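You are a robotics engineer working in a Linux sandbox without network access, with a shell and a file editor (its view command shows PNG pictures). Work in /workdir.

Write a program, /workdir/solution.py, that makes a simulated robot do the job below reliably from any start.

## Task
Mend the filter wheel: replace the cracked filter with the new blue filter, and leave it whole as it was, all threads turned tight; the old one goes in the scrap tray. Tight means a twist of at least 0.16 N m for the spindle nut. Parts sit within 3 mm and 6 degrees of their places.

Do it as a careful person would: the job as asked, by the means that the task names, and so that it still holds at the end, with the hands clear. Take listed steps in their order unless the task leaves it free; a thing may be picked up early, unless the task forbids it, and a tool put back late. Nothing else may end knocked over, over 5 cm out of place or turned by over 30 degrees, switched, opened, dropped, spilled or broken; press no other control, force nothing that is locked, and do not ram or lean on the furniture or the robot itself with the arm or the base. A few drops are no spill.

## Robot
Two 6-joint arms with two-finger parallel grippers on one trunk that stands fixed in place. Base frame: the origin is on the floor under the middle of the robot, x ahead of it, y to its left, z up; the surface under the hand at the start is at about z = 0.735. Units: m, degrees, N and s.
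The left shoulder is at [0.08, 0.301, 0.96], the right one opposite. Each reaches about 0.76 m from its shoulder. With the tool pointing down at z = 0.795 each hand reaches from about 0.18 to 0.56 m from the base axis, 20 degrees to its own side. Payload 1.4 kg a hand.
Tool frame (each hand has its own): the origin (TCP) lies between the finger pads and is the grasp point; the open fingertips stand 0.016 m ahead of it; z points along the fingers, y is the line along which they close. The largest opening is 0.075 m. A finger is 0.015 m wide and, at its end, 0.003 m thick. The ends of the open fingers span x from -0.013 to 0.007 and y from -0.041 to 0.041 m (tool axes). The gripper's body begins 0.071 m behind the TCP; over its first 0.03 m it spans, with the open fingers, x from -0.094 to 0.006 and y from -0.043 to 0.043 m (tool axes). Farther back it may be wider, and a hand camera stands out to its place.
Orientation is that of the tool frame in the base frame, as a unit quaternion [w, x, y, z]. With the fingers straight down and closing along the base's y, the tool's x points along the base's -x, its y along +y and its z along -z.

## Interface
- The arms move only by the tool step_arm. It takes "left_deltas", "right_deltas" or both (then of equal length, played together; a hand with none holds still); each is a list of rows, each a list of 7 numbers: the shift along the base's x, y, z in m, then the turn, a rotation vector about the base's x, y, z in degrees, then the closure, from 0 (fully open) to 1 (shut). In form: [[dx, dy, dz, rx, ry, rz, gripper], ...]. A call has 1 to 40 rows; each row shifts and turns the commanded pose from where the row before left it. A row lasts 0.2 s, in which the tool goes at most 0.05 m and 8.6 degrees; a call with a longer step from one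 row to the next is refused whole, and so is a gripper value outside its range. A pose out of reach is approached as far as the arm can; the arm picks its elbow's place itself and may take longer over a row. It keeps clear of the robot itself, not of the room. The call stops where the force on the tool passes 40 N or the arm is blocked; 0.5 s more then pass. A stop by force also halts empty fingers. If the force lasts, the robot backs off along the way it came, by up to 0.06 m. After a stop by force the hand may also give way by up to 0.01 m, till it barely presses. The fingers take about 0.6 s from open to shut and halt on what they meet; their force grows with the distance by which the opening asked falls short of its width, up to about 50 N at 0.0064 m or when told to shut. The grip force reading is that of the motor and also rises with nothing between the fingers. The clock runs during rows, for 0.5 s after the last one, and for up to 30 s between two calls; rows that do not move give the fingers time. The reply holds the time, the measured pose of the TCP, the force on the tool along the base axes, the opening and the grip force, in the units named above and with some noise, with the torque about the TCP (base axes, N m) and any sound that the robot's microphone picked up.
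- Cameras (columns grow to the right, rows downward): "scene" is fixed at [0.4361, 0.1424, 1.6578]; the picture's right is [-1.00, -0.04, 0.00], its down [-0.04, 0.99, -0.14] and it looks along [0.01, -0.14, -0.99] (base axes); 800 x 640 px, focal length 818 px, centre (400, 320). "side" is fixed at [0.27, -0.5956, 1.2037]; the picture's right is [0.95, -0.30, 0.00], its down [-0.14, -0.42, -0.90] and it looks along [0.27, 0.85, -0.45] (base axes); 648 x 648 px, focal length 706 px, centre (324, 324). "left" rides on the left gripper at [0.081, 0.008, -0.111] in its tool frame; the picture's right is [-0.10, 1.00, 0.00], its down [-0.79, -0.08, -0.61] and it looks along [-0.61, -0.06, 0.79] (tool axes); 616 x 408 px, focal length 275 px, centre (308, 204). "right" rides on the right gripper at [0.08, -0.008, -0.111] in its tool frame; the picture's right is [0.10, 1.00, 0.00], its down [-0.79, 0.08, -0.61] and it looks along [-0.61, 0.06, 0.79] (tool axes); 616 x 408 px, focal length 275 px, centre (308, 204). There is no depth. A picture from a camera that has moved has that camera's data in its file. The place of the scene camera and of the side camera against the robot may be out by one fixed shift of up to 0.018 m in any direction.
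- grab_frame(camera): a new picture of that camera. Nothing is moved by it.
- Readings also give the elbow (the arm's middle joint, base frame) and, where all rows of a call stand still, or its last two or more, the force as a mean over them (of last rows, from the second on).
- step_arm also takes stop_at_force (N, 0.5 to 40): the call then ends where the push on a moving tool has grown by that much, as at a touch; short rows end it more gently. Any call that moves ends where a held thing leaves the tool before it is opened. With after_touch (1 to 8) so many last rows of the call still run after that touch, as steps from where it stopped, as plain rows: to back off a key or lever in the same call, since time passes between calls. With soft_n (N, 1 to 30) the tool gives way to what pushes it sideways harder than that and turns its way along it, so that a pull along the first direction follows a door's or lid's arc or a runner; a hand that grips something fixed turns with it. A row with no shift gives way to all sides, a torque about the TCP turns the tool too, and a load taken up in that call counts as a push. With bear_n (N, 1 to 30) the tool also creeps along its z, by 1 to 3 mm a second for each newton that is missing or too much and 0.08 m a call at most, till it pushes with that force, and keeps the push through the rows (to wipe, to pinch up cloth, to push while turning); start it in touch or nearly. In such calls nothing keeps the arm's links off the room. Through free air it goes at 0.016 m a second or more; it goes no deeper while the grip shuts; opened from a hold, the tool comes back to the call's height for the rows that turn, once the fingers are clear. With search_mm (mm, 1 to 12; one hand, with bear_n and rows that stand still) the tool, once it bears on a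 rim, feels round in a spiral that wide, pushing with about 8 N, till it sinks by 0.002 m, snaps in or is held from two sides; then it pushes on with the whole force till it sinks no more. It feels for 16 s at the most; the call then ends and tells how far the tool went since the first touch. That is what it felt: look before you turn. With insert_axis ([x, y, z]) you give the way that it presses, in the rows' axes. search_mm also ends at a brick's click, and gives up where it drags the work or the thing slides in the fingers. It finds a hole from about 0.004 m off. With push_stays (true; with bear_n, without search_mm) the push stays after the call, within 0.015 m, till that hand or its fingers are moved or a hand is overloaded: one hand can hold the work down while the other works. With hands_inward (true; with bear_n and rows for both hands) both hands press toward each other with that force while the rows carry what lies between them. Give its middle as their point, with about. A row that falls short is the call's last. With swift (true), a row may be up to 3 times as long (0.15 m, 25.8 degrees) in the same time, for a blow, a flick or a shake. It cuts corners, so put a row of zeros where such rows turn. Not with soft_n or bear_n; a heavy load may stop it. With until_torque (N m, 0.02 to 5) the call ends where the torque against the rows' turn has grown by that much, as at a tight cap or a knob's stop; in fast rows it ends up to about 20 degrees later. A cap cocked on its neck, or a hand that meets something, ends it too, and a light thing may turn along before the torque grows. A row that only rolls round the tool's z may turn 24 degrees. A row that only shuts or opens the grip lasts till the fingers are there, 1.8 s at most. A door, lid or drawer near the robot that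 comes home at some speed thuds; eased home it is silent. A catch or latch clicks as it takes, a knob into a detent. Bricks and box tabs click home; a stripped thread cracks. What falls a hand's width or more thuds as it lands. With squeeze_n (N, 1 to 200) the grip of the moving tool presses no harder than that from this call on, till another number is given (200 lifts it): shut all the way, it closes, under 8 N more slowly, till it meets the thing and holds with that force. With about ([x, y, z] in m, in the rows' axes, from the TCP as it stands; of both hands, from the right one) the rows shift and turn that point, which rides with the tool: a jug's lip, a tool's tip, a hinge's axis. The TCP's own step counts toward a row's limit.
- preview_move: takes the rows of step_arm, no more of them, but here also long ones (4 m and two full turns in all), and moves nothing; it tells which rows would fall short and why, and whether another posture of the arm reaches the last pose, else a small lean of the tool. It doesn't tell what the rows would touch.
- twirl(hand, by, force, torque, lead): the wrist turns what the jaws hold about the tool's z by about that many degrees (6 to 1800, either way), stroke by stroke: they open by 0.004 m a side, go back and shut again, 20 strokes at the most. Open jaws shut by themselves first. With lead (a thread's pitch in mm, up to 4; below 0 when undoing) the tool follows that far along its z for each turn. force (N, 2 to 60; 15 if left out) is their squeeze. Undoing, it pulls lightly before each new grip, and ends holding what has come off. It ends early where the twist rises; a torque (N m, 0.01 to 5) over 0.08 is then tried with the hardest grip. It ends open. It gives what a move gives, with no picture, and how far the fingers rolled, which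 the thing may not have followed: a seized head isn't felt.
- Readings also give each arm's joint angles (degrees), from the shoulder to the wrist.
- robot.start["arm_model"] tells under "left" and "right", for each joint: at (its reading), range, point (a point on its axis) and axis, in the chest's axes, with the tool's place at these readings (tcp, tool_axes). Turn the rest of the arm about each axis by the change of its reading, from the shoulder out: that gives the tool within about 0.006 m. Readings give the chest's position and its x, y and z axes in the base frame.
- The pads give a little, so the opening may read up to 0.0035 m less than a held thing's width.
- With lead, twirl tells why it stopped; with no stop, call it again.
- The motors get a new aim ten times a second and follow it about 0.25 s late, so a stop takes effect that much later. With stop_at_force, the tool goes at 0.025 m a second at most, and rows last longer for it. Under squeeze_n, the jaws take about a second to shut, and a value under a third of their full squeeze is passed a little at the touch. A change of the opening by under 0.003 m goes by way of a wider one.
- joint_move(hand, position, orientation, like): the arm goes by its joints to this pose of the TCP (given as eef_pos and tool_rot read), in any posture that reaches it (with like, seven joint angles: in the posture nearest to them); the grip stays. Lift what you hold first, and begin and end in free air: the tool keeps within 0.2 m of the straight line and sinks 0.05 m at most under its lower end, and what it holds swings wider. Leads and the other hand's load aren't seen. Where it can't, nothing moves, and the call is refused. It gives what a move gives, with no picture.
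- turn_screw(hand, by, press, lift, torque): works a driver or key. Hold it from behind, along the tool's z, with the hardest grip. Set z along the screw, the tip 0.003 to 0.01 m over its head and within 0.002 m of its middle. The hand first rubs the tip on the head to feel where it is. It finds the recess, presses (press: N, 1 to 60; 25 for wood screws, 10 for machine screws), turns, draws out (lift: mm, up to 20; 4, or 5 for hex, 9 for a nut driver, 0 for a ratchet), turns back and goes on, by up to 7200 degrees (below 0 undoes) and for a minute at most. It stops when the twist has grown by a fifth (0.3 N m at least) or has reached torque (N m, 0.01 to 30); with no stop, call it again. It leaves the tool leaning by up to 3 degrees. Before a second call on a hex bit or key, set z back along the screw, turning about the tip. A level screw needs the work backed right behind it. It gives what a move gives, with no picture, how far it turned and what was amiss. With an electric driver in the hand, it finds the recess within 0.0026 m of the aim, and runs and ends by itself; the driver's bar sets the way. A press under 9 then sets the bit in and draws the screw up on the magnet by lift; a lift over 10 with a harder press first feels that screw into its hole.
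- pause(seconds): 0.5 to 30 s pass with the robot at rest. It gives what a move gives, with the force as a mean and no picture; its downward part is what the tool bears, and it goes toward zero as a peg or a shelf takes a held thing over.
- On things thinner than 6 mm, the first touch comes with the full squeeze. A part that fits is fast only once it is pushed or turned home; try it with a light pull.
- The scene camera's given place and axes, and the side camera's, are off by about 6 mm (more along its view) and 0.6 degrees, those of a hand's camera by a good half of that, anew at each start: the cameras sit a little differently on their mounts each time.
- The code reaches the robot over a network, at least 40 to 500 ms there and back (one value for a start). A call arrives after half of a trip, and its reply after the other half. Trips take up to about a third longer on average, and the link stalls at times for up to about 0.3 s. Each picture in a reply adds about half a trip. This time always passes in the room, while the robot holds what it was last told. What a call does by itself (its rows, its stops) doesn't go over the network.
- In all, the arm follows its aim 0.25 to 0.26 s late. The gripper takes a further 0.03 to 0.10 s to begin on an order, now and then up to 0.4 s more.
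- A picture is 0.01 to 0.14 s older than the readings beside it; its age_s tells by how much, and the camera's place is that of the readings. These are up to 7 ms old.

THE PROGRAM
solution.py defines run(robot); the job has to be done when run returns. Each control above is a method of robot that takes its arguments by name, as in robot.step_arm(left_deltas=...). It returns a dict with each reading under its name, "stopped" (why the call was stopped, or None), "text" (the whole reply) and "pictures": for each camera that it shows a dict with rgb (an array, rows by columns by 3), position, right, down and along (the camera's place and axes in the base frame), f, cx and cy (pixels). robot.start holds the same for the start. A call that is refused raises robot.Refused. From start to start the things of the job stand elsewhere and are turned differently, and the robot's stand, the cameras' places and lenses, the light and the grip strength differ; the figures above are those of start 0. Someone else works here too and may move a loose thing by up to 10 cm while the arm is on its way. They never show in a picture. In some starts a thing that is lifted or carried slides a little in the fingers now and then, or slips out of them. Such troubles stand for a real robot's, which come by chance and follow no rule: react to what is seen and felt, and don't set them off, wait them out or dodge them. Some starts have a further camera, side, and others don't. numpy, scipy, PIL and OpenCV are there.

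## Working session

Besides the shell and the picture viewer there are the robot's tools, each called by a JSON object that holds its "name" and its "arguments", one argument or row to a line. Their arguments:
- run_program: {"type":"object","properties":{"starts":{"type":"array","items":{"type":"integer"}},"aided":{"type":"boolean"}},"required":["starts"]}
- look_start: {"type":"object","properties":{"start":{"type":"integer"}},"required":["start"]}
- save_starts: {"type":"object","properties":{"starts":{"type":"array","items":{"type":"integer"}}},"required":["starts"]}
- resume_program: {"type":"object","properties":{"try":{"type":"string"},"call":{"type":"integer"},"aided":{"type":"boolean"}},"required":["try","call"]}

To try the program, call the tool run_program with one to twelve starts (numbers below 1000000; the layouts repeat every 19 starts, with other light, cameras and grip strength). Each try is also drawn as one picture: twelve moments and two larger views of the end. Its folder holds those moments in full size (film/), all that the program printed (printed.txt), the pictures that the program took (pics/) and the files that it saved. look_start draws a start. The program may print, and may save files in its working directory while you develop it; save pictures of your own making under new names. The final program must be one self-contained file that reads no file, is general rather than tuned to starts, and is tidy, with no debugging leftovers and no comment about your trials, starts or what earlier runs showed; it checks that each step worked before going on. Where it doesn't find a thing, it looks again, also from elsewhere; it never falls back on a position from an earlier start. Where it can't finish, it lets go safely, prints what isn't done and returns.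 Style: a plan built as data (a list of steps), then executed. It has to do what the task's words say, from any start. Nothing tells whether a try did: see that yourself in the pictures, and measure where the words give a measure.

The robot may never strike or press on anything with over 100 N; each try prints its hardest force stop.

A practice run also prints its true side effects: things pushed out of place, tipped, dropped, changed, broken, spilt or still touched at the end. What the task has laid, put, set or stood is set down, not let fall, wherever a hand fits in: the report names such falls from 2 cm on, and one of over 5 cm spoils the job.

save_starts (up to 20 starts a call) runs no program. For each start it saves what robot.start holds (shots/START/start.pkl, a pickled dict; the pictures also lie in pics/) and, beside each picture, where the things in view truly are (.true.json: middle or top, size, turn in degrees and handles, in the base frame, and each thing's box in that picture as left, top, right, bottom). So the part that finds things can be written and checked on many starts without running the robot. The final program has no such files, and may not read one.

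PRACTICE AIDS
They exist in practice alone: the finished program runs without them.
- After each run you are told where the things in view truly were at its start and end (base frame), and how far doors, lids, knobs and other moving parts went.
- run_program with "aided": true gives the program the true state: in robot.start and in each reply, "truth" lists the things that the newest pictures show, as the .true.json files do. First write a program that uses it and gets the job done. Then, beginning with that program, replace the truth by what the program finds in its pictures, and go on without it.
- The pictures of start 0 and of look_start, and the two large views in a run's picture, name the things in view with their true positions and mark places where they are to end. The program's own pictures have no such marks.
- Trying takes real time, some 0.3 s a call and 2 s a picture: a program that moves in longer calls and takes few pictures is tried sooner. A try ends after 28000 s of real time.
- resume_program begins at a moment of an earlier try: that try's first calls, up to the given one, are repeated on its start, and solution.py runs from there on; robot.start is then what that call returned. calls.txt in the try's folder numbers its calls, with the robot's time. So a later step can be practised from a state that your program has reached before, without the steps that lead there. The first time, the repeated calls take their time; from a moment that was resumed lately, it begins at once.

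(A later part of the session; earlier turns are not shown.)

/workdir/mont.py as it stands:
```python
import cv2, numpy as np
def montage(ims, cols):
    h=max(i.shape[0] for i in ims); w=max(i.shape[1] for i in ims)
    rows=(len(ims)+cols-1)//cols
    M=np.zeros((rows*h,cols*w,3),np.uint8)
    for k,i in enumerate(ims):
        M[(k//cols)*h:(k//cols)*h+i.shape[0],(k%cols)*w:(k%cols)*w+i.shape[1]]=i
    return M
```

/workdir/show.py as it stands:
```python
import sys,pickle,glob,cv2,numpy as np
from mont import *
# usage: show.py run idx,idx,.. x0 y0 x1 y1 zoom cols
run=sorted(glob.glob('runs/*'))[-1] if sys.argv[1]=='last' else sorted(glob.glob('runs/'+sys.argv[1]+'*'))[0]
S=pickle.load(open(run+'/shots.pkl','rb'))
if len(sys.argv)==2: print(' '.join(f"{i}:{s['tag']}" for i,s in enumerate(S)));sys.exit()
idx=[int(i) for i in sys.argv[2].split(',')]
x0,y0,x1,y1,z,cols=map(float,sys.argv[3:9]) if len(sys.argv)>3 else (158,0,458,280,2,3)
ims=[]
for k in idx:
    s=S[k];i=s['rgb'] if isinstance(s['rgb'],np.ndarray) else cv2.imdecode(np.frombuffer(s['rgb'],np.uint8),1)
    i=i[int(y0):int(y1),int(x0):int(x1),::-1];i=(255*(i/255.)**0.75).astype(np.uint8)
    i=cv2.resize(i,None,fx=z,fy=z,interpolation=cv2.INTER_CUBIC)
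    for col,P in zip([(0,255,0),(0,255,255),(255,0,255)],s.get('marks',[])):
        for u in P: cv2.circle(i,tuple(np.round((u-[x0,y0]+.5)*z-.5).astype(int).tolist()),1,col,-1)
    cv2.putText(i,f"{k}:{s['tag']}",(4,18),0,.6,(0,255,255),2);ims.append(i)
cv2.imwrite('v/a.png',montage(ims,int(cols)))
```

```bash
cd /workdir; d=$(ls -d runs/* | tail -1); echo $d; grep -v STATE $d/log.txt | sed -n '8,14p'; echo; tail -22 $d/log.txt
```

```text
runs/008_start0
3 nut 95.0 0.64 [ 0.13 -0.55 94.39] spindle nut:[([0.49, 0.202, 0.839], -91.0, 0)]
  turn t=319.6 p=[ -2.09  -1.6  115.35] F=[ 3.7 -0.1 -0.2] M=[ 0.14  0.16 -0.1 ] w=24.6 g=28.7
  pull t=320.7 p=[ -2.19  -1.39 115.94] F=[-4.1  1.6 -6.8] M=[-0.02  0.05 -0.05] w=24.6 g=28.5
4 nut 95.3 0.66 [ 0.16 -0.41 94.77] spindle nut:[([0.49, 0.202, 0.84], 29.0, 0)]
  turn t=333.4 p=[ -0.71  -1.97 114.11] F=[-8.1  2.5 -0.3] M=[-0.09 -0.29 -0.08] w=24.5 g=29.3
  pull t=334.5 p=[ -0.91  -2.86 115.19] F=[-7.4  3.5 -5. ] M=[-0.09 -0.17 -0.07] w=24.4 g=29.4
5 nut 95.7 0.61 [ 0.2  -0.56 95.02] spindle nut:[([0.49, 0.202, 0.84], 148.0, 0)]

STATE n12 333
  turn t=443.5 p=[ -1.51  -2.95 118.73] F=[ 1.3 -0.3  0.1] M=[-0.06 -0.02 -0.04] w=24.9 g=27.8
  pull t=444.6 p=[ -1.42  -3.25 121.73] F=[-1.  -0.4 -1.5] M=[-0.08 -0.05 -0.04] w=24.8 g=28.0
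13 nut 98.3 0.64 [ 0.19 -0.5  95.18] spindle nut:[([0.49, 0.202, 0.84], 22.0, 0)]
STATE n13 341
  turn t=456.9 p=[ -2.19  -3.17 117.82] F=[ 0.3  0.5 -0.6] M=[-0.08 -0.02 -0.04] w=24.9 g=28.3
  pull t=458.0 p=[ -2.4   -3.58 120.11] F=[-2.8  0.1 -1.4] M=[-0.04 -0.03 -0.01] w=24.9 g=28.7
14 nut 98.7 0.59 [-0.   -0.55 95.49] spindle nut:[([0.49, 0.202, 0.84], 143.0, 0)]
STATE n14 349
  turn t=470.4 p=[ -2.64  -2.97 118.74] F=[-4.2  1.7  1.2] M=[-0.05 -0.03 -0.05] w=24.9 g=28.1
  pull t=471.5 p=[ -2.24  -2.66 121.62] F=[-0.8  0.  -2.1] M=[-0.08 -0.01  0.  ] w=24.9 g=28.2
15 nut 99.0 0.58 [ 0.35 -0.28 95.31] spindle nut:[([0.49, 0.202, 0.84], -98.0, 0)]
STATE n15 357
  turn t=483.8 p=[ -1.51  -3.36 117.92] F=[-2.8  0.9  0.3] M=[-0.05 -0.05 -0.02] w=25.0 g=27.5
  pull t=484.8 p=[ -2.02  -3.35 120.6 ] F=[-0.7  0.8 -2.3] M=[-0.01 -0.02 -0.02] w=25.0 g=27.5
16 nut 99.3 0.64 [-0.11 -0.65 95.26] spindle nut:[([0.489, 0.202, 0.84], 22.0, 0)]
STATE n16 365
  turn t=497.2 p=[ -2.58  -2.63 118.38] F=[-6.6  2.1 -0.2] M=[-0.08 -0.04 -0.05] w=24.6 g=29.0
  pull t=498.3 p=[ -2.39  -2.53 122.26] F=[-2.5  0.  -0.4] M=[-0.09  0.02  0.  ] w=24.6 g=28.8
  pull2 t=499.3 p=[ -3.9   -3.32 125.81] F=[-4.1  1.2 -1.7] M=[-0.07 -0.01 -0.04] w=24.6 g=29.0
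spindle nut:[([0.489, 0.203, 0.849], 143.0, 1)] filter module:[([0.49, 0.202, 0.786], -94.0, 0)]
STATE off 370
```

```bash
cd /workdir; grep -v STATE runs/008_start0/log.txt | sed -n '14,33p' | cut -c1-120; python3 show.py last 4,20 208 60 408 260 3 3; python3 show.py last; python3 show.py last 4,20,21 208 60 408 260 3 3
```

```text
5 nut 95.7 0.61 [ 0.2  -0.56 95.02] spindle nut:[([0.49, 0.202, 0.84], 148.0, 0)]
  turn t=346.8 p=[ -2.54  -3.69 114.98] F=[-6.9  3.   0.2] M=[-0.05  0.02 -0.03] w=24.6 g=28.1
  pull t=348.1 p=[ -2.46  -3.79 117.68] F=[-2.1  1.  -2.5] M=[-0.05  0.02 -0.05] w=24.6 g=28.9
6 nut 96.0 0.63 [ 0.02 -0.77 95.12] spindle nut:[([0.489, 0.202, 0.84], -94.0, 0)]
  turn t=360.2 p=[ -2.14  -3.   115.97] F=[-5.3  1.5  0.2] M=[-0.02  0.   -0.04] w=24.8 g=28.8
  pull t=361.3 p=[ -2.45  -2.8  117.96] F=[ 0.2  0.3 -1.1] M=[-0.04  0.01 -0.02] w=24.8 g=29.1
7 nut 96.3 0.7 [ 0.08 -0.62 95.11] spindle nut:[([0.49, 0.202, 0.84], 26.0, 0)]
  turn t=373.2 p=[ -2.62  -3.08 115.97] F=[-6.9  1.5 -0.4] M=[-0.07 -0.03 -0.04] w=24.9 g=28.4
  pull t=374.3 p=[ -2.43  -2.99 118.96] F=[-1.4  1.2 -1.6] M=[-0.1   0.01  0.  ] w=24.9 g=28.7
8 nut 96.7 0.69 [ 0.43 -0.52 95.23] spindle nut:[([0.49, 0.202, 0.84], 145.0, 0)]
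  turn t=387.0 p=[ -1.72  -2.17 115.98] F=[ 5.4 -2.6  2.3] M=[-0.02  0.05 -0.01] w=24.8 g=28.4
  pull t=388.1 p=[ -2.23  -2.17 118.57] F=[-0.5  0.6 -2.1] M=[-0.09 -0.02  0.  ] w=24.8 g=28.6
9 nut 97.0 0.64 [ 0.52 -0.68 95.19] spindle nut:[([0.49, 0.202, 0.84], -95.0, 0)]
  turn t=400.8 p=[ -2.15  -3.14 116.07] F=[-5.6  0.8 -0.6] M=[-0.06 -0.06  0.  ] w=25.0 g=28.8
  pull t=401.9 p=[ -2.56  -3.14 119.05] F=[ 0.   0.8 -1.5] M=[-0.02 -0.01 -0.02] w=25.0 g=29.1
10 nut 97.3 0.63 [-0.03 -0.48 95.59] spindle nut:[([0.49, 0.202, 0.84], 25.0, 0)]
  turn t=415.3 p=[ -1.37  -3.24 118.02] F=[-5.9  2.4 -0.9] M=[-0.08 -0.04  0.  ] w=24.8 g=28.0
  pull t=416.3 p=[ -1.48  -3.24 120.22] F=[-1.7  0.7 -2. ] M=[-0.03 -0.04  0.  ] w=24.8 g=28.0
11 nut 97.7 0.61 [ 0.14 -0.5  95.26] spindle nut:[([0.49, 0.202, 0.84], 145.0, 0)]
  turn t=428.9 p=[ -1.74  -3.85 118.14] F=[ 4.5 -0.4  2.3] M=[-0.04 -0.03  0.01] w=24.6 g=28.7
0:s 1:s 2:s 3:s 4:s 5:s 6:s 7:s 8:s 9:s 10:s 11:s 12:s 13:s 14:s 15:s 16:s 17:s 18:s 19:s 20:s 21:s
```

View /workdir/v/a.png

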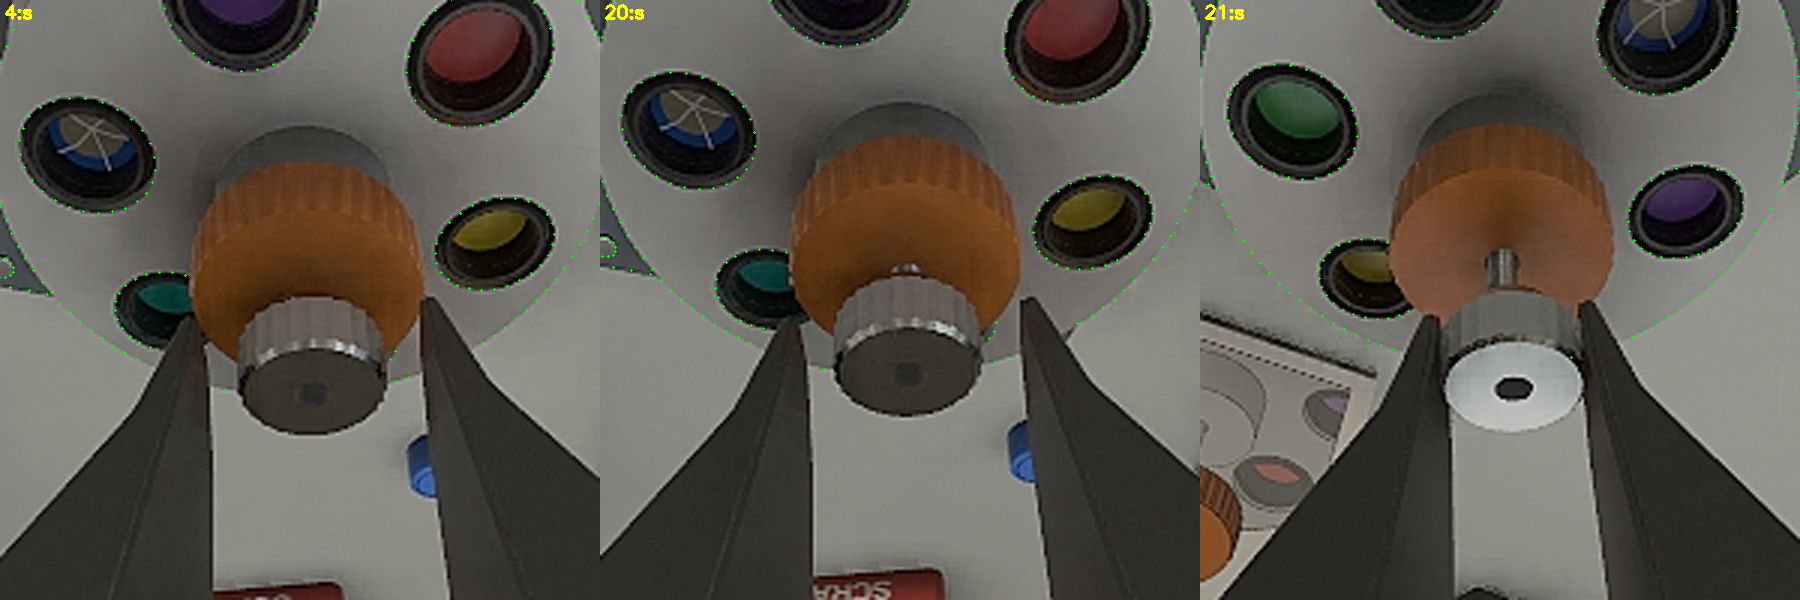

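```bash
cd /workdir && ls && cat src/a_geom.py src/b_vision.py
```

```text
__pycache__
ba.py
build.sh
fing.pkl
fing.py
kin.py
mont.py
pics
runs
shots
show.py
solution.py
src
start0
t.py
trk.py
v
import cv2
import numpy as np
from scipy.spatial.transform import Rotation

inv = np.linalg.inv
norm = np.linalg.norm
MM = 0.001
UP = np.array([0.0, 0.0, 1.0])


# ---------------------------------------------------------------- poses

def pose(rot=None, at=(0, 0, 0)):
    matrix = np.eye(4)
    if rot is not None:
        matrix[:3, :3] = rot
    matrix[:3, 3] = at
    return matrix


def turn(vector):
    """Rotation matrix of a rotation vector in degrees."""
    return Rotation.from_rotvec(np.array(vector, float), degrees=True).as_matrix()


def turn_of(rot):
    return Rotation.from_matrix(rot).as_rotvec(degrees=True)


def spun(degrees):
    return pose(turn(UP * degrees))


def shift(x=0.0, y=0.0, z=0.0):
    return pose(at=(x, y, z))


def carry(frame, points):
    return np.asarray(points) @ frame[:3, :3].T + frame[:3, 3]


def heading(vector):
    return np.degrees(np.arctan2(vector[1], vector[0]))


def wrap(degrees, period=360.0):
    return (degrees + period / 2) % period - period / 2


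def unit(vectors):
    return vectors / np.maximum(norm(vectors, axis=-1, keepdims=True), 1e-12)


def tool_turn(yaw, lean):
    """Fingers down, leaning out by `lean` towards the heading `yaw`."""
    return turn(UP * yaw) @ turn([0, -lean, 0]) @ np.diag([-1.0, 1.0, -1.0])


# ---------------------------------------------------------------- pictures

class View:
    """A picture with its camera; `fingers` masks what the hand itself hides."""

    def __init__(self, picture, camera=None):
        axes = np.array([picture["right"], picture["down"], picture["along"]]).T
        self.given = pose(Rotation.from_matrix(axes).as_matrix(), picture["position"])
        self.camera = self.given if camera is None else camera
        self.rgb = np.asarray(picture["rgb"])
        self.image = cv2.GaussianBlur(self.rgb.astype(np.float32), (0, 0), 0.6)
        self.focal = picture["f"]
        self.centre = np.array([picture["cx"], picture["cy"]]) - 0.5
        self.fingers = np.zeros(self.rgb.shape[:2], np.uint8)

    @property
    def eye(self):
        return self.camera[:3, 3]

    def project(self, points):
        local = (np.asarray(points) - self.eye) @ self.camera[:3, :3]
        return local[..., :2] / np.maximum(local[..., 2:], 1e-3) * self.focal + self.centre

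    def normals(self, points, tangents):
        along = unit(self.project(points + 1e-4 * tangents) - self.project(points))
        return np.stack([along[..., 1], -along[..., 0]], -1)

    def shows(self, pixels, margin=4):
        size = np.array(self.rgb.shape[1::-1])
        inside = ((pixels > margin) & (pixels < size - 1 - margin)).all(-1)
        index = np.clip(pixels, 0, size - 1).astype(int)
        return inside & (self.fingers[index[..., 1], index[..., 0]] == 0)

    def sample(self, pixels, image=None):
        pixels = np.asarray(pixels, np.float32)
        flat = pixels.reshape(-1, pixels.shape[-2], 2)
        image = self.image if image is None else image
        values = cv2.remap(image, flat[..., 0], flat[..., 1], cv2.INTER_CUBIC,
                           borderMode=cv2.BORDER_REPLICATE)
        return values.reshape(pixels.shape[:-1] + image.shape[2:])

    def edges(self, pixels, normals, reach):
        """Offset and strength of the best edge within `reach` pixels along each normal."""
        steps = np.arange(-reach - 1, reach + 1.01, 0.5)
        across = np.c_[-normals[:, 1], normals[:, 0]][:, None]
        line = pixels[:, None] + steps[None, :, None] * normals[:, None]
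        profile = sum(self.sample(line + side * across) for side in (-0.7, 0, 0.7)) / 3
        slope = norm(profile[:, 2:] - profile[:, :-2], axis=2)
        steps = steps[1:-1]
        inner = slope[:, 1:-1]
        peaks = (inner >= slope[:, :-2]) & (inner >= slope[:, 2:])
        merit = peaks * inner * np.exp(-0.5 * (steps[1:-1] / (0.8 * reach)) ** 2)
        rows, best = np.arange(len(pixels)), merit.argmax(1) + 1
        before, peak, after = (slope[rows, best + k] for k in (-1, 0, 1))
        offset = steps[best] + 0.25 * (before - after) / np.minimum(before - 2 * peak + after, -1e-6)
        return offset, peak * (merit.max(1) > 0)


def circle(radius, z, x=0.0, y=0.0, spacing=2.0 * MM):
    count = int(np.clip(2 * np.pi * radius / spacing, 14, 110))
    angle = np.arange(count) * 2 * np.pi / count
    cos, sin = np.cos(angle), np.sin(angle)
    return (np.c_[x + radius * cos, y + radius * sin, np.full(count, z)],
            np.c_[-sin, cos, np.zeros(count)])


def segment(start, end, count):
    start, end = np.array(start, float), np.array(end, float)
    share = (np.arange(count)[:, None] + 0.5) / count
    return start + share * (end - start), np.tile(unit(end - start), (count, 1))


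def joined(pieces):
    return np.vstack([p[0] for p in pieces]), np.vstack([p[1] for p in pieces])


def hidden(points, eye, drums, slack=0.6 * MM):
    """Which points lie behind upright drums (x, y, radius, foot, top) as seen from `eye`."""
    ray = eye - points
    rise = np.where(abs(ray[:, 2]) < 1e-6, 1e-6, ray[:, 2])
    result = np.zeros(len(points), bool)
    for x, y, radius, foot, top in drums:
        enter = np.clip((foot + abs(slack) / 2 - points[:, 2]) / rise, 0, 1)
        leave = np.clip((top - slack - points[:, 2]) / rise, 0, 1)
        off = points[:, :2] - (x, y)
        nearest = np.clip(-(off * ray[:, :2]).sum(1) / ((ray[:, :2] ** 2).sum(1) + 1e-12), enter, leave)
        result |= (leave > enter) & (norm(off + nearest[:, None] * ray[:, :2], axis=1) < radius - slack)
    return result


class Shape:
    """A rigid thing: its edges, the drums that hide edges, and drums whose flanks show."""

    def __init__(self, edges, drums, flanks=()):
        self.points, self.tangents = joined(edges)
        self.drums, self.flanks = list(drums), list(flanks)

    def outline(self, view, place, others=()):
        """The edge points, with tangents, that the view shows of the thing at `place`."""
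        eye = carry(inv(place), view.eye)
        pieces = [(self.points, self.tangents)]
        for x, y, radius, foot, top in self.flanks:
            distance = norm(eye[:2] - (x, y))
            if distance > 1.5 * radius:
                for side in (-1, 1):
                    angle = np.arctan2(eye[1] - y, eye[0] - x) + side * np.arccos(radius / distance)
                    u, v = x + radius * np.cos(angle), y + radius * np.sin(angle)
                    pieces.append(segment((u, v, foot), (u, v, top), max(2, int((top - foot) / (3 * MM)))))
        points, tangents = joined(pieces)
        placed = carry(place, points)
        seen = ~hidden(points, eye, self.drums) & view.shows(view.project(placed))
        for shape, where in others:
            back = inv(where)
            seen &= ~hidden(carry(back, placed), carry(back, view.eye), shape.drums, -1.5 * MM)
        return points[seen], tangents[seen]


class Fit:
    """A place found in a picture, the share of the outline that matched, and its scatter."""

    def __init__(self, place, share, count, scatter):
        self.place, self.share, self.count, self.scatter = place, share, count, scatter


def nudged(place, change):
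    return place @ pose(turn(change[:3]), change[3:])


def track(view, shape, guess, spread, others=(), reaches=(5, 4, 3, 2, 2), start=None):
    """Fit a shape's edges to a picture. `spread` is the prior about `guess`: three
    turns (degrees) and three shifts (m) in the shape's own axes."""
    spread = np.array(spread, float)
    relative = np.eye(4) if start is None else inv(guess) @ start
    change = np.r_[turn_of(relative[:3, :3]), relative[:3, 3]]
    probes = np.diag([1e-3] * 3 + [1e-6] * 3)
    for reach in reaches:
        place = nudged(guess, change)
        points, tangents = shape.outline(view, place, others)
        if len(points) < 10:
            return Fit(guess, 0.0, 0, spread)
        pixels = view.project(carry(place, points))
        normals = view.normals(carry(place, points), tangents @ place[:3, :3].T)
        offset, strength = view.edges(pixels, normals, reach)
        found = pixels + offset[:, None] * normals
        trust = np.clip((strength - 3) / 12, 0, 1)

        def misfit(trial):
            return ((view.project(carry(nudged(guess, trial), points)) - found) * normals).sum(1)

        base = misfit(change)
        slopes = np.array([(misfit(change + probe) - base) / probe.sum() for probe in probes]).T
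        step = np.zeros(6)
        for _ in range(6):
            error = base + slopes @ step
            weight = trust / (1 + (error / (0.2 * reach)) ** 2) / 0.4 ** 2
            normal = slopes.T @ (weight[:, None] * slopes) + np.diag(spread ** -2.0)
            step = -np.linalg.solve(normal, slopes.T @ (weight * base) + change / spread ** 2)
        change = change + step
    matched = (abs(base + slopes @ step) < 0.6) & (strength > 5)
    return Fit(nudged(guess, change), matched.mean(), int(matched.sum()), np.sqrt(np.diag(inv(normal))))


# ---------------------------------------------------------------- the hand in its own picture

MOUNT = {"left": pose(turn([-28.488, -31.356, 91.734]), (0.0805, 0.0080, -0.1107)),
         "right": pose(turn([-30.596, -27.718, 81.108]), (0.0805, -0.0078, -0.1106))}
FINGER = MM * np.array([[-41.9, 1.8, -27.0], [-7.6, -0.3, 11.5], [5.8, 0.2, 16.45],
                        [7.05, 2.7, 16.15], [7.2, 7.5, -11.9], [7.4, 21.7, -46.0]])
FULL_OPENING = 0.075


def finger_corners(side, opening):
    return (FINGER + (0, opening / 2, 0)) * (1, side, 1)


def finger_edges(opening):
    """Outline points of both fingers in the tool's frame; normals point off the finger."""
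    pieces = []
    for side in (-1, 1):
        corners = finger_corners(side, opening)
        for k, count in enumerate((16, 6, 2, 12, 16)):
            points, tangents = segment(corners[k], corners[k + 1], count)
            pieces.append((points, side * tangents))
    return joined(pieces)


def mask_fingers(view, tool, opening):
    height, width = view.fingers.shape
    lowest = height
    for side in (-1, 1):
        corners = view.project(carry(tool, finger_corners(side, opening)))
        lowest = min(lowest, corners[0, 1] - 3)
        feet = [(corners[-1, 0] + side * 70, corners[-1, 1] + 60), (corners[0, 0], height)]
        cv2.fillPoly(view.fingers, [np.int32(np.round(np.vstack([corners, feet])))], 1)
    view.fingers[int(lowest):, width // 6:-width // 8] = 1
    view.fingers = cv2.dilate(view.fingers, np.ones((5, 5), np.uint8))


def find_mount(side, shots):
    """The camera's true place on the hand, from (picture, opening) pairs; None if unclear."""
    nominal = MOUNT[side]
    views = [(View(picture, nominal), *finger_edges(opening)) for picture, opening in shots]
    grid = np.mgrid[-10:10.1:1.25, -10:10.1:1.25, -10:10.1:1.25].reshape(3, -1).T * MM
    contrast = 0
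    for view, points, tangents in views:
        grey = cv2.GaussianBlur(view.image.mean(2), (0, 0), 1.5)
        pixels, out = view.project(points - grid[:, None]), 2 * view.normals(points, tangents)
        step = view.sample(pixels + out, grey) - view.sample(pixels - out, grey)
        contrast = contrast + np.clip(step, -20, 60).sum(1)
    change = np.r_[0, 0, 0, grid[contrast.argmax()]]
    spread = np.array([0.25] * 3 + [2.5 * MM] * 3)
    probes = np.diag([1e-3] * 3 + [1e-6] * 3)

    def mounted(trial):
        return pose(turn(trial[:3]) @ nominal[:3, :3], nominal[:3, 3] + trial[3:])

    def pixels_at(trial):
        for view, _, _ in views:
            view.camera = mounted(trial)
        return [view.project(points) for view, points, _ in views]

    for reach in (4, 3, 2, 2, 2):
        pixels = pixels_at(change)
        normals = [view.normals(points, tangents) for view, points, tangents in views]
        found = [view.edges(p, n, reach) for (view, _, _), p, n in zip(views, pixels, normals)]
        offset, strength = (np.concatenate(part) for part in zip(*found))
        pixels, normals = np.vstack(pixels), np.vstack(normals)
        slopes = np.array([((np.vstack(pixels_at(change + probe)) - pixels) * normals).sum(1) / probe.sum()
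                           for probe in probes]).T
        step = np.zeros(6)
        for _ in range(6):
            weight = (strength > 10) / (1 + ((slopes @ step - offset) / (0.15 * reach)) ** 2) / 0.3 ** 2
            normal = slopes.T @ (weight[:, None] * slopes) + np.diag(spread ** -2.0)
            step = np.linalg.solve(normal, slopes.T @ (weight * offset) - change / spread ** 2)
        change = change + step
    matched = (abs(slopes @ step - offset) < 0.6) & (strength > 10)
    return mounted(change) if matched.mean() > 0.55 else None
```

```bash
cd /workdir && cat src/c_kin.py src/dev.py; echo ------; cat src/exp.py; cat build.sh; cat show.py; ls runs
```

```text
# ---------------------------------------------------------------- reach

ARM_FOOT = {"left": np.array([0.06, 0.3, 0.96]), "right": np.array([0.06, -0.3, 0.96])}
UPPER_ARM, FOREARM, FOREARM_KINK = 0.264, 0.2523, 13.76


def joint_slack(side, tool):
    """Degrees left to the nearest joint limit at this tool pose; negative out of reach."""
    wrist = carry(tool, (-0.044, 0, -0.1663)) - ARM_FOOT[side]
    out = unit(wrist * (1, 1, 0))
    across = np.cross(UP, out)
    fingers = tool[:3, 2]
    link = unit(fingers - (fingers @ across) * across)
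    reach = wrist - 0.074 * link - 0.02 * out
    span = norm(reach)
    if span >= UPPER_ARM + FOREARM:
        return -1000 * (span - UPPER_ARM - FOREARM) - 10
    elbow = np.arccos((span ** 2 - UPPER_ARM ** 2 - FOREARM ** 2) / (2 * UPPER_ARM * FOREARM))
    shoulder = (np.arctan2(reach @ out, reach[2])
                - np.arctan2(FOREARM * np.sin(elbow), UPPER_ARM + FOREARM * np.cos(elbow)))
    pitch = np.degrees(np.arctan2(link @ out, link[2]) - shoulder - elbow) - FOREARM_KINK
    roll = np.degrees(np.arccos(np.clip(tool[:3, 0] @ np.cross(across, link), -1, 1)))
    return min(88 - abs(wrap(pitch)), 118 - roll, (np.degrees(elbow) - 10) / 2, 161 - np.degrees(elbow))


def joint_lines(side, tool):
    """A point on each joint's axis, and that axis, from the shoulder to the wrist."""
    foot, fingers = ARM_FOOT[side], tool[:3, 2]
    wrist = carry(tool, (-0.044, 0, -0.1663))
    out = unit((wrist - foot) * (1, 1, 0))
    across = np.cross(UP, out)
    link = unit(fingers - (fingers @ across) * across)
    shoulder, knuckle = foot + 0.02 * out, wrist - 0.074 * link
    span = min(norm(knuckle - shoulder), UPPER_ARM + FOREARM - 1e-6)
    line = unit(knuckle - shoulder)
    along = (span ** 2 + UPPER_ARM ** 2 - FOREARM ** 2) / (2 * span)
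    elbow = shoulder + along * line + np.sqrt(UPPER_ARM ** 2 - along ** 2) * np.cross(line, across)
    return [(foot, UP), (shoulder, across), (elbow, across), (knuckle, across),
            (wrist, np.cross(across, link)), (wrist, fingers)]


class Calibration:
    """Where the tool truly is, given its reading: joint offsets and sag, fitted to
    sightings of the module, plus what the newest sighting left unexplained."""

    NOISE = np.array([0.15] * 3 + [0.7 * MM] * 3)

    def __init__(self, side):
        self.side = side
        self.sightings = []
        self.weights = np.zeros(self.effects(pose(tool_turn(0, 0), ARM_FOOT[side] + (0.3, 0, 0))).shape[1])
        self.rest = np.zeros(6)

    def effects(self, reading):
        at, mass = reading[:3, 3], carry(reading, (-0.04, 0, -0.12))
        lines = joint_lines(self.side, reading)
        screws = [np.r_[axis, np.radians(np.cross(axis, at - point))] for point, axis in lines]
        sags = [4 * screw * (np.cross(UP, mass - point) @ axis)
                for screw, (point, axis) in zip(screws[1:5], lines[1:5])]
        shifts = [np.r_[0, 0, 0, 8 * MM * axis] for axis in np.eye(3)]
        mount = [np.r_[0, 0, 0, 0.4 * MM * axis] for axis in reading[:3, :3].T]
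        return np.array([2.5 * screw for screw in screws] + sags + shifts + mount).T

    def learn(self, reading, truth, doubt):
        error = np.r_[turn_of(truth[:3, :3] @ reading[:3, :3].T), truth[:3, 3] - reading[:3, 3]]
        effects, noise = self.effects(reading), np.hypot(self.NOISE, doubt)
        self.sightings.append((reading[:3, 3], reading[:3, 2], effects / noise[:, None], error / noise))
        alike = [sum(norm(at - a) < 0.02 and norm(way - w) < 0.1 for a, w, _, _ in self.sightings)
                 for at, way, _, _ in self.sightings]
        rows = np.vstack([s[2] / np.sqrt(n) for s, n in zip(self.sightings, alike)])
        values = np.concatenate([s[3] / np.sqrt(n) for s, n in zip(self.sightings, alike)])
        self.weights = np.linalg.solve(rows.T @ rows + np.eye(rows.shape[1]), rows.T @ values)
        self.rest = (error - effects @ self.weights) * (self.NOISE / noise) ** 2

    def truth(self, reading):
        error = self.effects(reading) @ self.weights + self.rest
        return pose(turn(error[:3]) @ reading[:3, :3], reading[:3, 3] + error[3:])

    def reading(self, truth):
        reading = truth
        for _ in range(4):
            reading = reading @ inv(self.truth(reading)) @ truth
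        return reading


import pickle, time
np.set_printoptions(precision=2,suppress=True,linewidth=200)
LOG=open('log.txt','w'); SHOTS=[]
def log(*a): print(*a,file=LOG,flush=True)
def keep(tag,view,**k):
    SHOTS.append(dict(tag=tag,rgb=view.rgb,camera=view.camera,given=view.given,fingers=view.fingers,f=view.focal,centre=view.centre,**k))
def dump(): pickle.dump(SHOTS,open('shots.pkl','wb'))
def truth(r,name):
    return [(t['centre'],t['yaw'],t['tilt']) for t in r.get('truth',[]) if t['name']==name]
def ring_of(r,z,R=.045): return [circle(r,z,R*np.cos(a),R*np.sin(a),3*MM) for a in np.radians(30+60*np.arange(6))]
C4=[(-1,-1),(1,-1),(1,1),(-1,1)]
PLATE=[segment((C4[i][0]*.0799,C4[i][1]*.0799,.0198),(C4[(i+1)%4][0]*.0799,C4[(i+1)%4][1]*.0799,.0198),30) for i in range(4)]+[circle(.00377,.0236,.069*x,.069*y) for x,y in C4]
COVERED=Shape(PLATE+[circle(.064,.06)]+ring_of(.0133,.06),[(0,0,.064,.056,.060),(0,0,.064,.026,.032),(0,0,.018,.06,.076),(0,0,.023,.076,.09),(0,0,.014,.097,.112)])
class Arm:
    def __init__(s,robot,side):
        s.robot=robot;s.side=side;s.grip=0.;s.cal=Calibration(side);s.note(robot.start);s.mount=MOUNT[side];s.bias=np.zeros(3)
    def note(s,r):
        s.r=r;q=r[s.side+'_tool_rot']
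        s.read=pose(Rotation.from_quat([*q[1:],q[0]]).as_matrix(),r[s.side+'_eef_pos']);s.opening=r[s.side+'_grip_width']
        s.force=np.array(r[s.side+'_wrist_force']);s.torque=np.array(r[s.side+'_wrist_torque']);return r
    @property
    def tool(s): return s.cal.truth(s.read)
    def step(s,rows,**k):
        return s.note(s.robot.step_arm(**{s.side+'_deltas':[[float(v) for v in r] for r in rows]},**k))
    def path(s,poses,still=0,**k):
        R=[s.read]+[s.cal.reading(p) for p in poses]
        return s.step([[*(b[:3,3]-a[:3,3]),*turn_of(b[:3,:3]@a[:3,:3].T),s.grip] for a,b in zip(R,R[1:])]+[[0]*6+[s.grip]]*still,**k)
    def move(s,goal,pace=.02,**k):
        t=s.tool;d=goal[:3,3]-t[:3,3];w=turn_of(goal[:3,:3]@t[:3,:3].T)
        n=int(min(40,max(1,np.ceil(norm(d)/pace),np.ceil(norm(w)/6))))
        return s.path([pose(turn(w*i/n)@t[:3,:3],t[:3,3]+d*i/n) for i in range(1,n+1)],**k)
    def settle(s,goal,tol=.5*MM,pace=.02):
        for i in range(6):
            s.move(goal,pace)
            if norm(goal[:3,3]-s.tool[:3,3])<tol:break
    def jaws(s,opening,**k):
        s.grip=float(np.clip((.0752-opening)/.0752,0,1));return s.step([[0]*6+[s.grip]],**k)
    def shot(s):
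        s.f=s.robot.grab_frame(camera=s.side);return s.f['pictures'][s.side]
    def look(s):
        v=View(s.shot());s.read=v.read=v.given@inv(MOUNT[s.side]);v.tool=s.tool;v.camera=v.tool@s.mount;mask_fingers(v,v.tool,s.opening);return v
    def sight(s,W,shape,span=0,others=(),tag='s'):
        v=s.look()
        f=track(v,shape,W,WIDE,others,reaches=(6,6,5,4,3,2,2),start=coarse(v,shape,W,span,others) if span else None)
        if f.share>.6:
            s.cal.learn(s.read,W@inv(f.place)@v.tool,f.scatter);v.tool=s.tool;v.camera=v.tool@s.mount
        else: log('BAD SIGHT',f.share)
        keep(tag,v,tool=v.tool,W=W,opening=s.opening,share=f.share,marks=[v.project(carry(W,shape.outline(v,W,others)[0]))]);return v
    def calibrate(s):
        sh=[]
        for w in(.03,.075):
            s.jaws(w);sh.append((s.shot(),s.opening))
        s.mount=find_mount(s.side,sh);log('mount',(s.mount[:3,3]-MOUNT[s.side][:3,3])*1e3)
    def state(s,W=np.eye(4)): return f"t={s.r['clock']} p={(s.tool[:3,3]-W[:3,3])*1e3} F={s.force} M={s.torque} w={s.opening*1e3:.1f} g={s.r[s.side+'_grasp_force']}"+(f" stop={s.r['stopped']}" if s.r['stopped'] else '')+''.join(' | '+l for l in s.r['text'].split('\n') if not l.startswith(('left_','right_','chest','clock','left joints','right joints')))
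def coarse(view,shape,guess,span=.015,others=()):
    pts,tg=shape.outline(view,guess,others);P=carry(guess,pts);n=view.normals(P,tg@guess[:3,:3].T)
    g=np.arange(-span,span+1e-6,.001);grid=np.array([(x,y,z) for x in g for y in g for z in(-.006,0,.006)])
    U=view.project(P+grid[:,None]);im=cv2.GaussianBlur(view.image,(0,0),1)
    sc=np.minimum(norm(view.sample(U+n,im)-view.sample(U-n,im),axis=-1),40).sum(1)
    return pose(at=grid[sc.argmax()])@guess
WIDE=[5,5,5,.02,.02,.02]
def err(a,b):
    d=inv(b)@a;return f"{d[:3,3]*1e3} {turn_of(d[:3,:3])}"

NUT=Shape([circle(.013,.018),circle(.013,.007),circle(.003,.018)],[(0,0,.013,.007,.018)],[(0,0,.013,.007,.018)])
def begin(robot):
    a=Arm(robot,'left');a.calibrate()
    (c,yaw,_),=truth(robot.start,'filter module');W=pose(turn(UP*yaw),(c[0],c[1],.735))
    h=heading(W[:3,3]-(.06,.3,0))
    a.move(pose(tool_turn(h,12),W[:3,3]+turn(UP*h)@(-.06,0,.17)));a.sight(W,COVERED,.03)
    for yw in(40,-40):
        a.move(pose(tool_turn(h+yw,18),W[:3,3]+(0,0,.15)));a.sight(W,COVERED,.01)
    return a,W,h
def at(W,yaw,lean,z,back=.002,xy=(0,0)):
    return pose(tool_turn(yaw,lean),W[:3,3]+(xy[0],xy[1],z)+turn(UP*yaw)@(-back,0,0))
def tr(a,*names): return ' '.join(f"{n}:{truth(a.f,n)}" for n in names)
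def yaw_of(t): return heading(np.cross(t[:3,1],UP))
def rel(a,poses,**k):
    R=[a.cal.reading(p) for p in poses]
    return a.step([[*(q[:3,3]-p[:3,3]),*turn_of(q[:3,:3]@p[:3,:3].T),a.grip] for p,q in zip(R,R[1:])],**k)
def resume0(robot,W,shape,span=.01):
    a=Arm(robot,'left');a.mount=pickle.load(open('/workdir/runs/005_start12/shots.pkl','rb'))[0]['mount']
    a.grip=float(np.clip((.0752-a.opening)/.0752,0,1))
    return a
class Count:
    def __init__(s,robot): s._r=robot;s.n=0;s.start=robot.start;s.Refused=robot.Refused
    def __getattr__(s,k):
        f=getattr(s._r,k)
        def g(**kw): s.n+=1;return f(**kw)
        return g
def save_state(name,robot,a,**k):
    pickle.dump(dict(n=robot.n,mount=a.mount,grip=a.grip,cal=a.cal.__dict__,read=a.read,k=k),open(f'state_{name}.pkl','wb'));log('STATE',name,robot.n)
def load_state(path,robot):
    d=pickle.load(open('/workdir/runs/'+path,'rb'));a=Arm(robot,'left');a.mount=d['mount'];a.grip=d['grip'];a.cal.__dict__.update(d['cal']);robot.n=d['n'];return a,d['k']
def run(robot):
    try: go(Count(robot))
    finally: dump()
------
def go(robot):
    robot.n=224
    a=Arm(robot,'left');a.grip=.47;W=pose(turn(UP*-94),(.49,.202,.735));h=heading(W[:3,3]-(.06,.3,0))
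    a.step([[0,0,.01,0,0,0,a.grip]]*4);a.calibrate();a.sight(W,COVERED,.02)
    for yw in(0,40,-40):
        a.move(pose(tool_turn(h+yw,18),W[:3,3]+(0,0,.15)));a.sight(W,COVERED,.01)
    L=15;z=.094
    a.jaws(.04)
    a.move(at(W,h-60,L,.14))
    for i in range(34):
        a.settle(at(W,h-60,L,z+.020),tol=.001);v=a.sight(W,COVERED)
        f=track(v,NUT,W@shift(z=z),[.1,.1,.1,.0005,.0005,.003])
        log(i,'nut',round(z*1e3,1),round(f.share,2),(f.place[:3,3]-W[:3,3])*1e3,tr(a,'spindle nut'))
        save_state(f'n{i}',robot,a,W=W,z=z)
        a.jaws(0,squeeze_n=30)
        rel(a,[at(W,h+y,L,z+.020) for y in np.linspace(-60,60,17)]);log('  turn',a.state(W));z0=a.tool[2,3];z+=.000333
        if i>=3:
            a.step([[0,0,.002,0,0,0,1]]*2);log('  pull',a.state(W))
            if a.tool[2,3]-z0>.003:
                a.step([[0,0,.002,0,0,0,1]]*2);log('  pull2',a.state(W))
                if a.tool[2,3]-z0>.006:break
            a.step([[0,0,-.004,0,0,0,1]])
        a.jaws(.04)
        rel(a,[at(W,h+y,L,z+.022) for y in np.linspace(60,-60,17)])
    a.sight(W,COVERED);log(tr(a,'spindle nut','filter module'))
    save_state('off',robot,a,W=W,z=z)
cat src/a_geom.py src/b_vision.py src/c_kin.py src/dev.py src/${1:-exp}.py > solution.py; python3 -m py_compile solution.py
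import sys,pickle,glob,cv2,numpy as np
from mont import *
# usage: show.py run idx,idx,.. x0 y0 x1 y1 zoom cols
run=sorted(glob.glob('runs/*'))[-1] if sys.argv[1]=='last' else sorted(glob.glob('runs/'+sys.argv[1]+'*'))[0]
S=pickle.load(open(run+'/shots.pkl','rb'))
if len(sys.argv)==2: print(' '.join(f"{i}:{s['tag']}" for i,s in enumerate(S)));sys.exit()
idx=[int(i) for i in sys.argv[2].split(',')]
x0,y0,x1,y1,z,cols=map(float,sys.argv[3:9]) if len(sys.argv)>3 else (158,0,458,280,2,3)
ims=[]
for k in idx:
    s=S[k];i=s['rgb'] if isinstance(s['rgb'],np.ndarray) else cv2.imdecode(np.frombuffer(s['rgb'],np.uint8),1)
    i=i[int(y0):int(y1),int(x0):int(x1),::-1];i=(255*(i/255.)**0.75).astype(np.uint8)
    i=cv2.resize(i,None,fx=z,fy=z,interpolation=cv2.INTER_CUBIC)
    for col,P in zip([(0,255,0),(0,255,255),(255,0,255)],s.get('marks',[])):
        for u in P: cv2.circle(i,tuple(np.round((u-[x0,y0]+.5)*z-.5).astype(int).tolist()),1,col,-1)
    cv2.putText(i,f"{k}:{s['tag']}",(4,18),0,.6,(0,255,255),2);ims.append(i)
cv2.imwrite('v/a.png',montage(ims,int(cols)))
002_start0
003_start0
003_start1
003_start2
003_start3
003_start4
003_start5
004_start0
005_start12
005_start15
005_start5
005_start7
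006_start0
007_start0
008_start0
```

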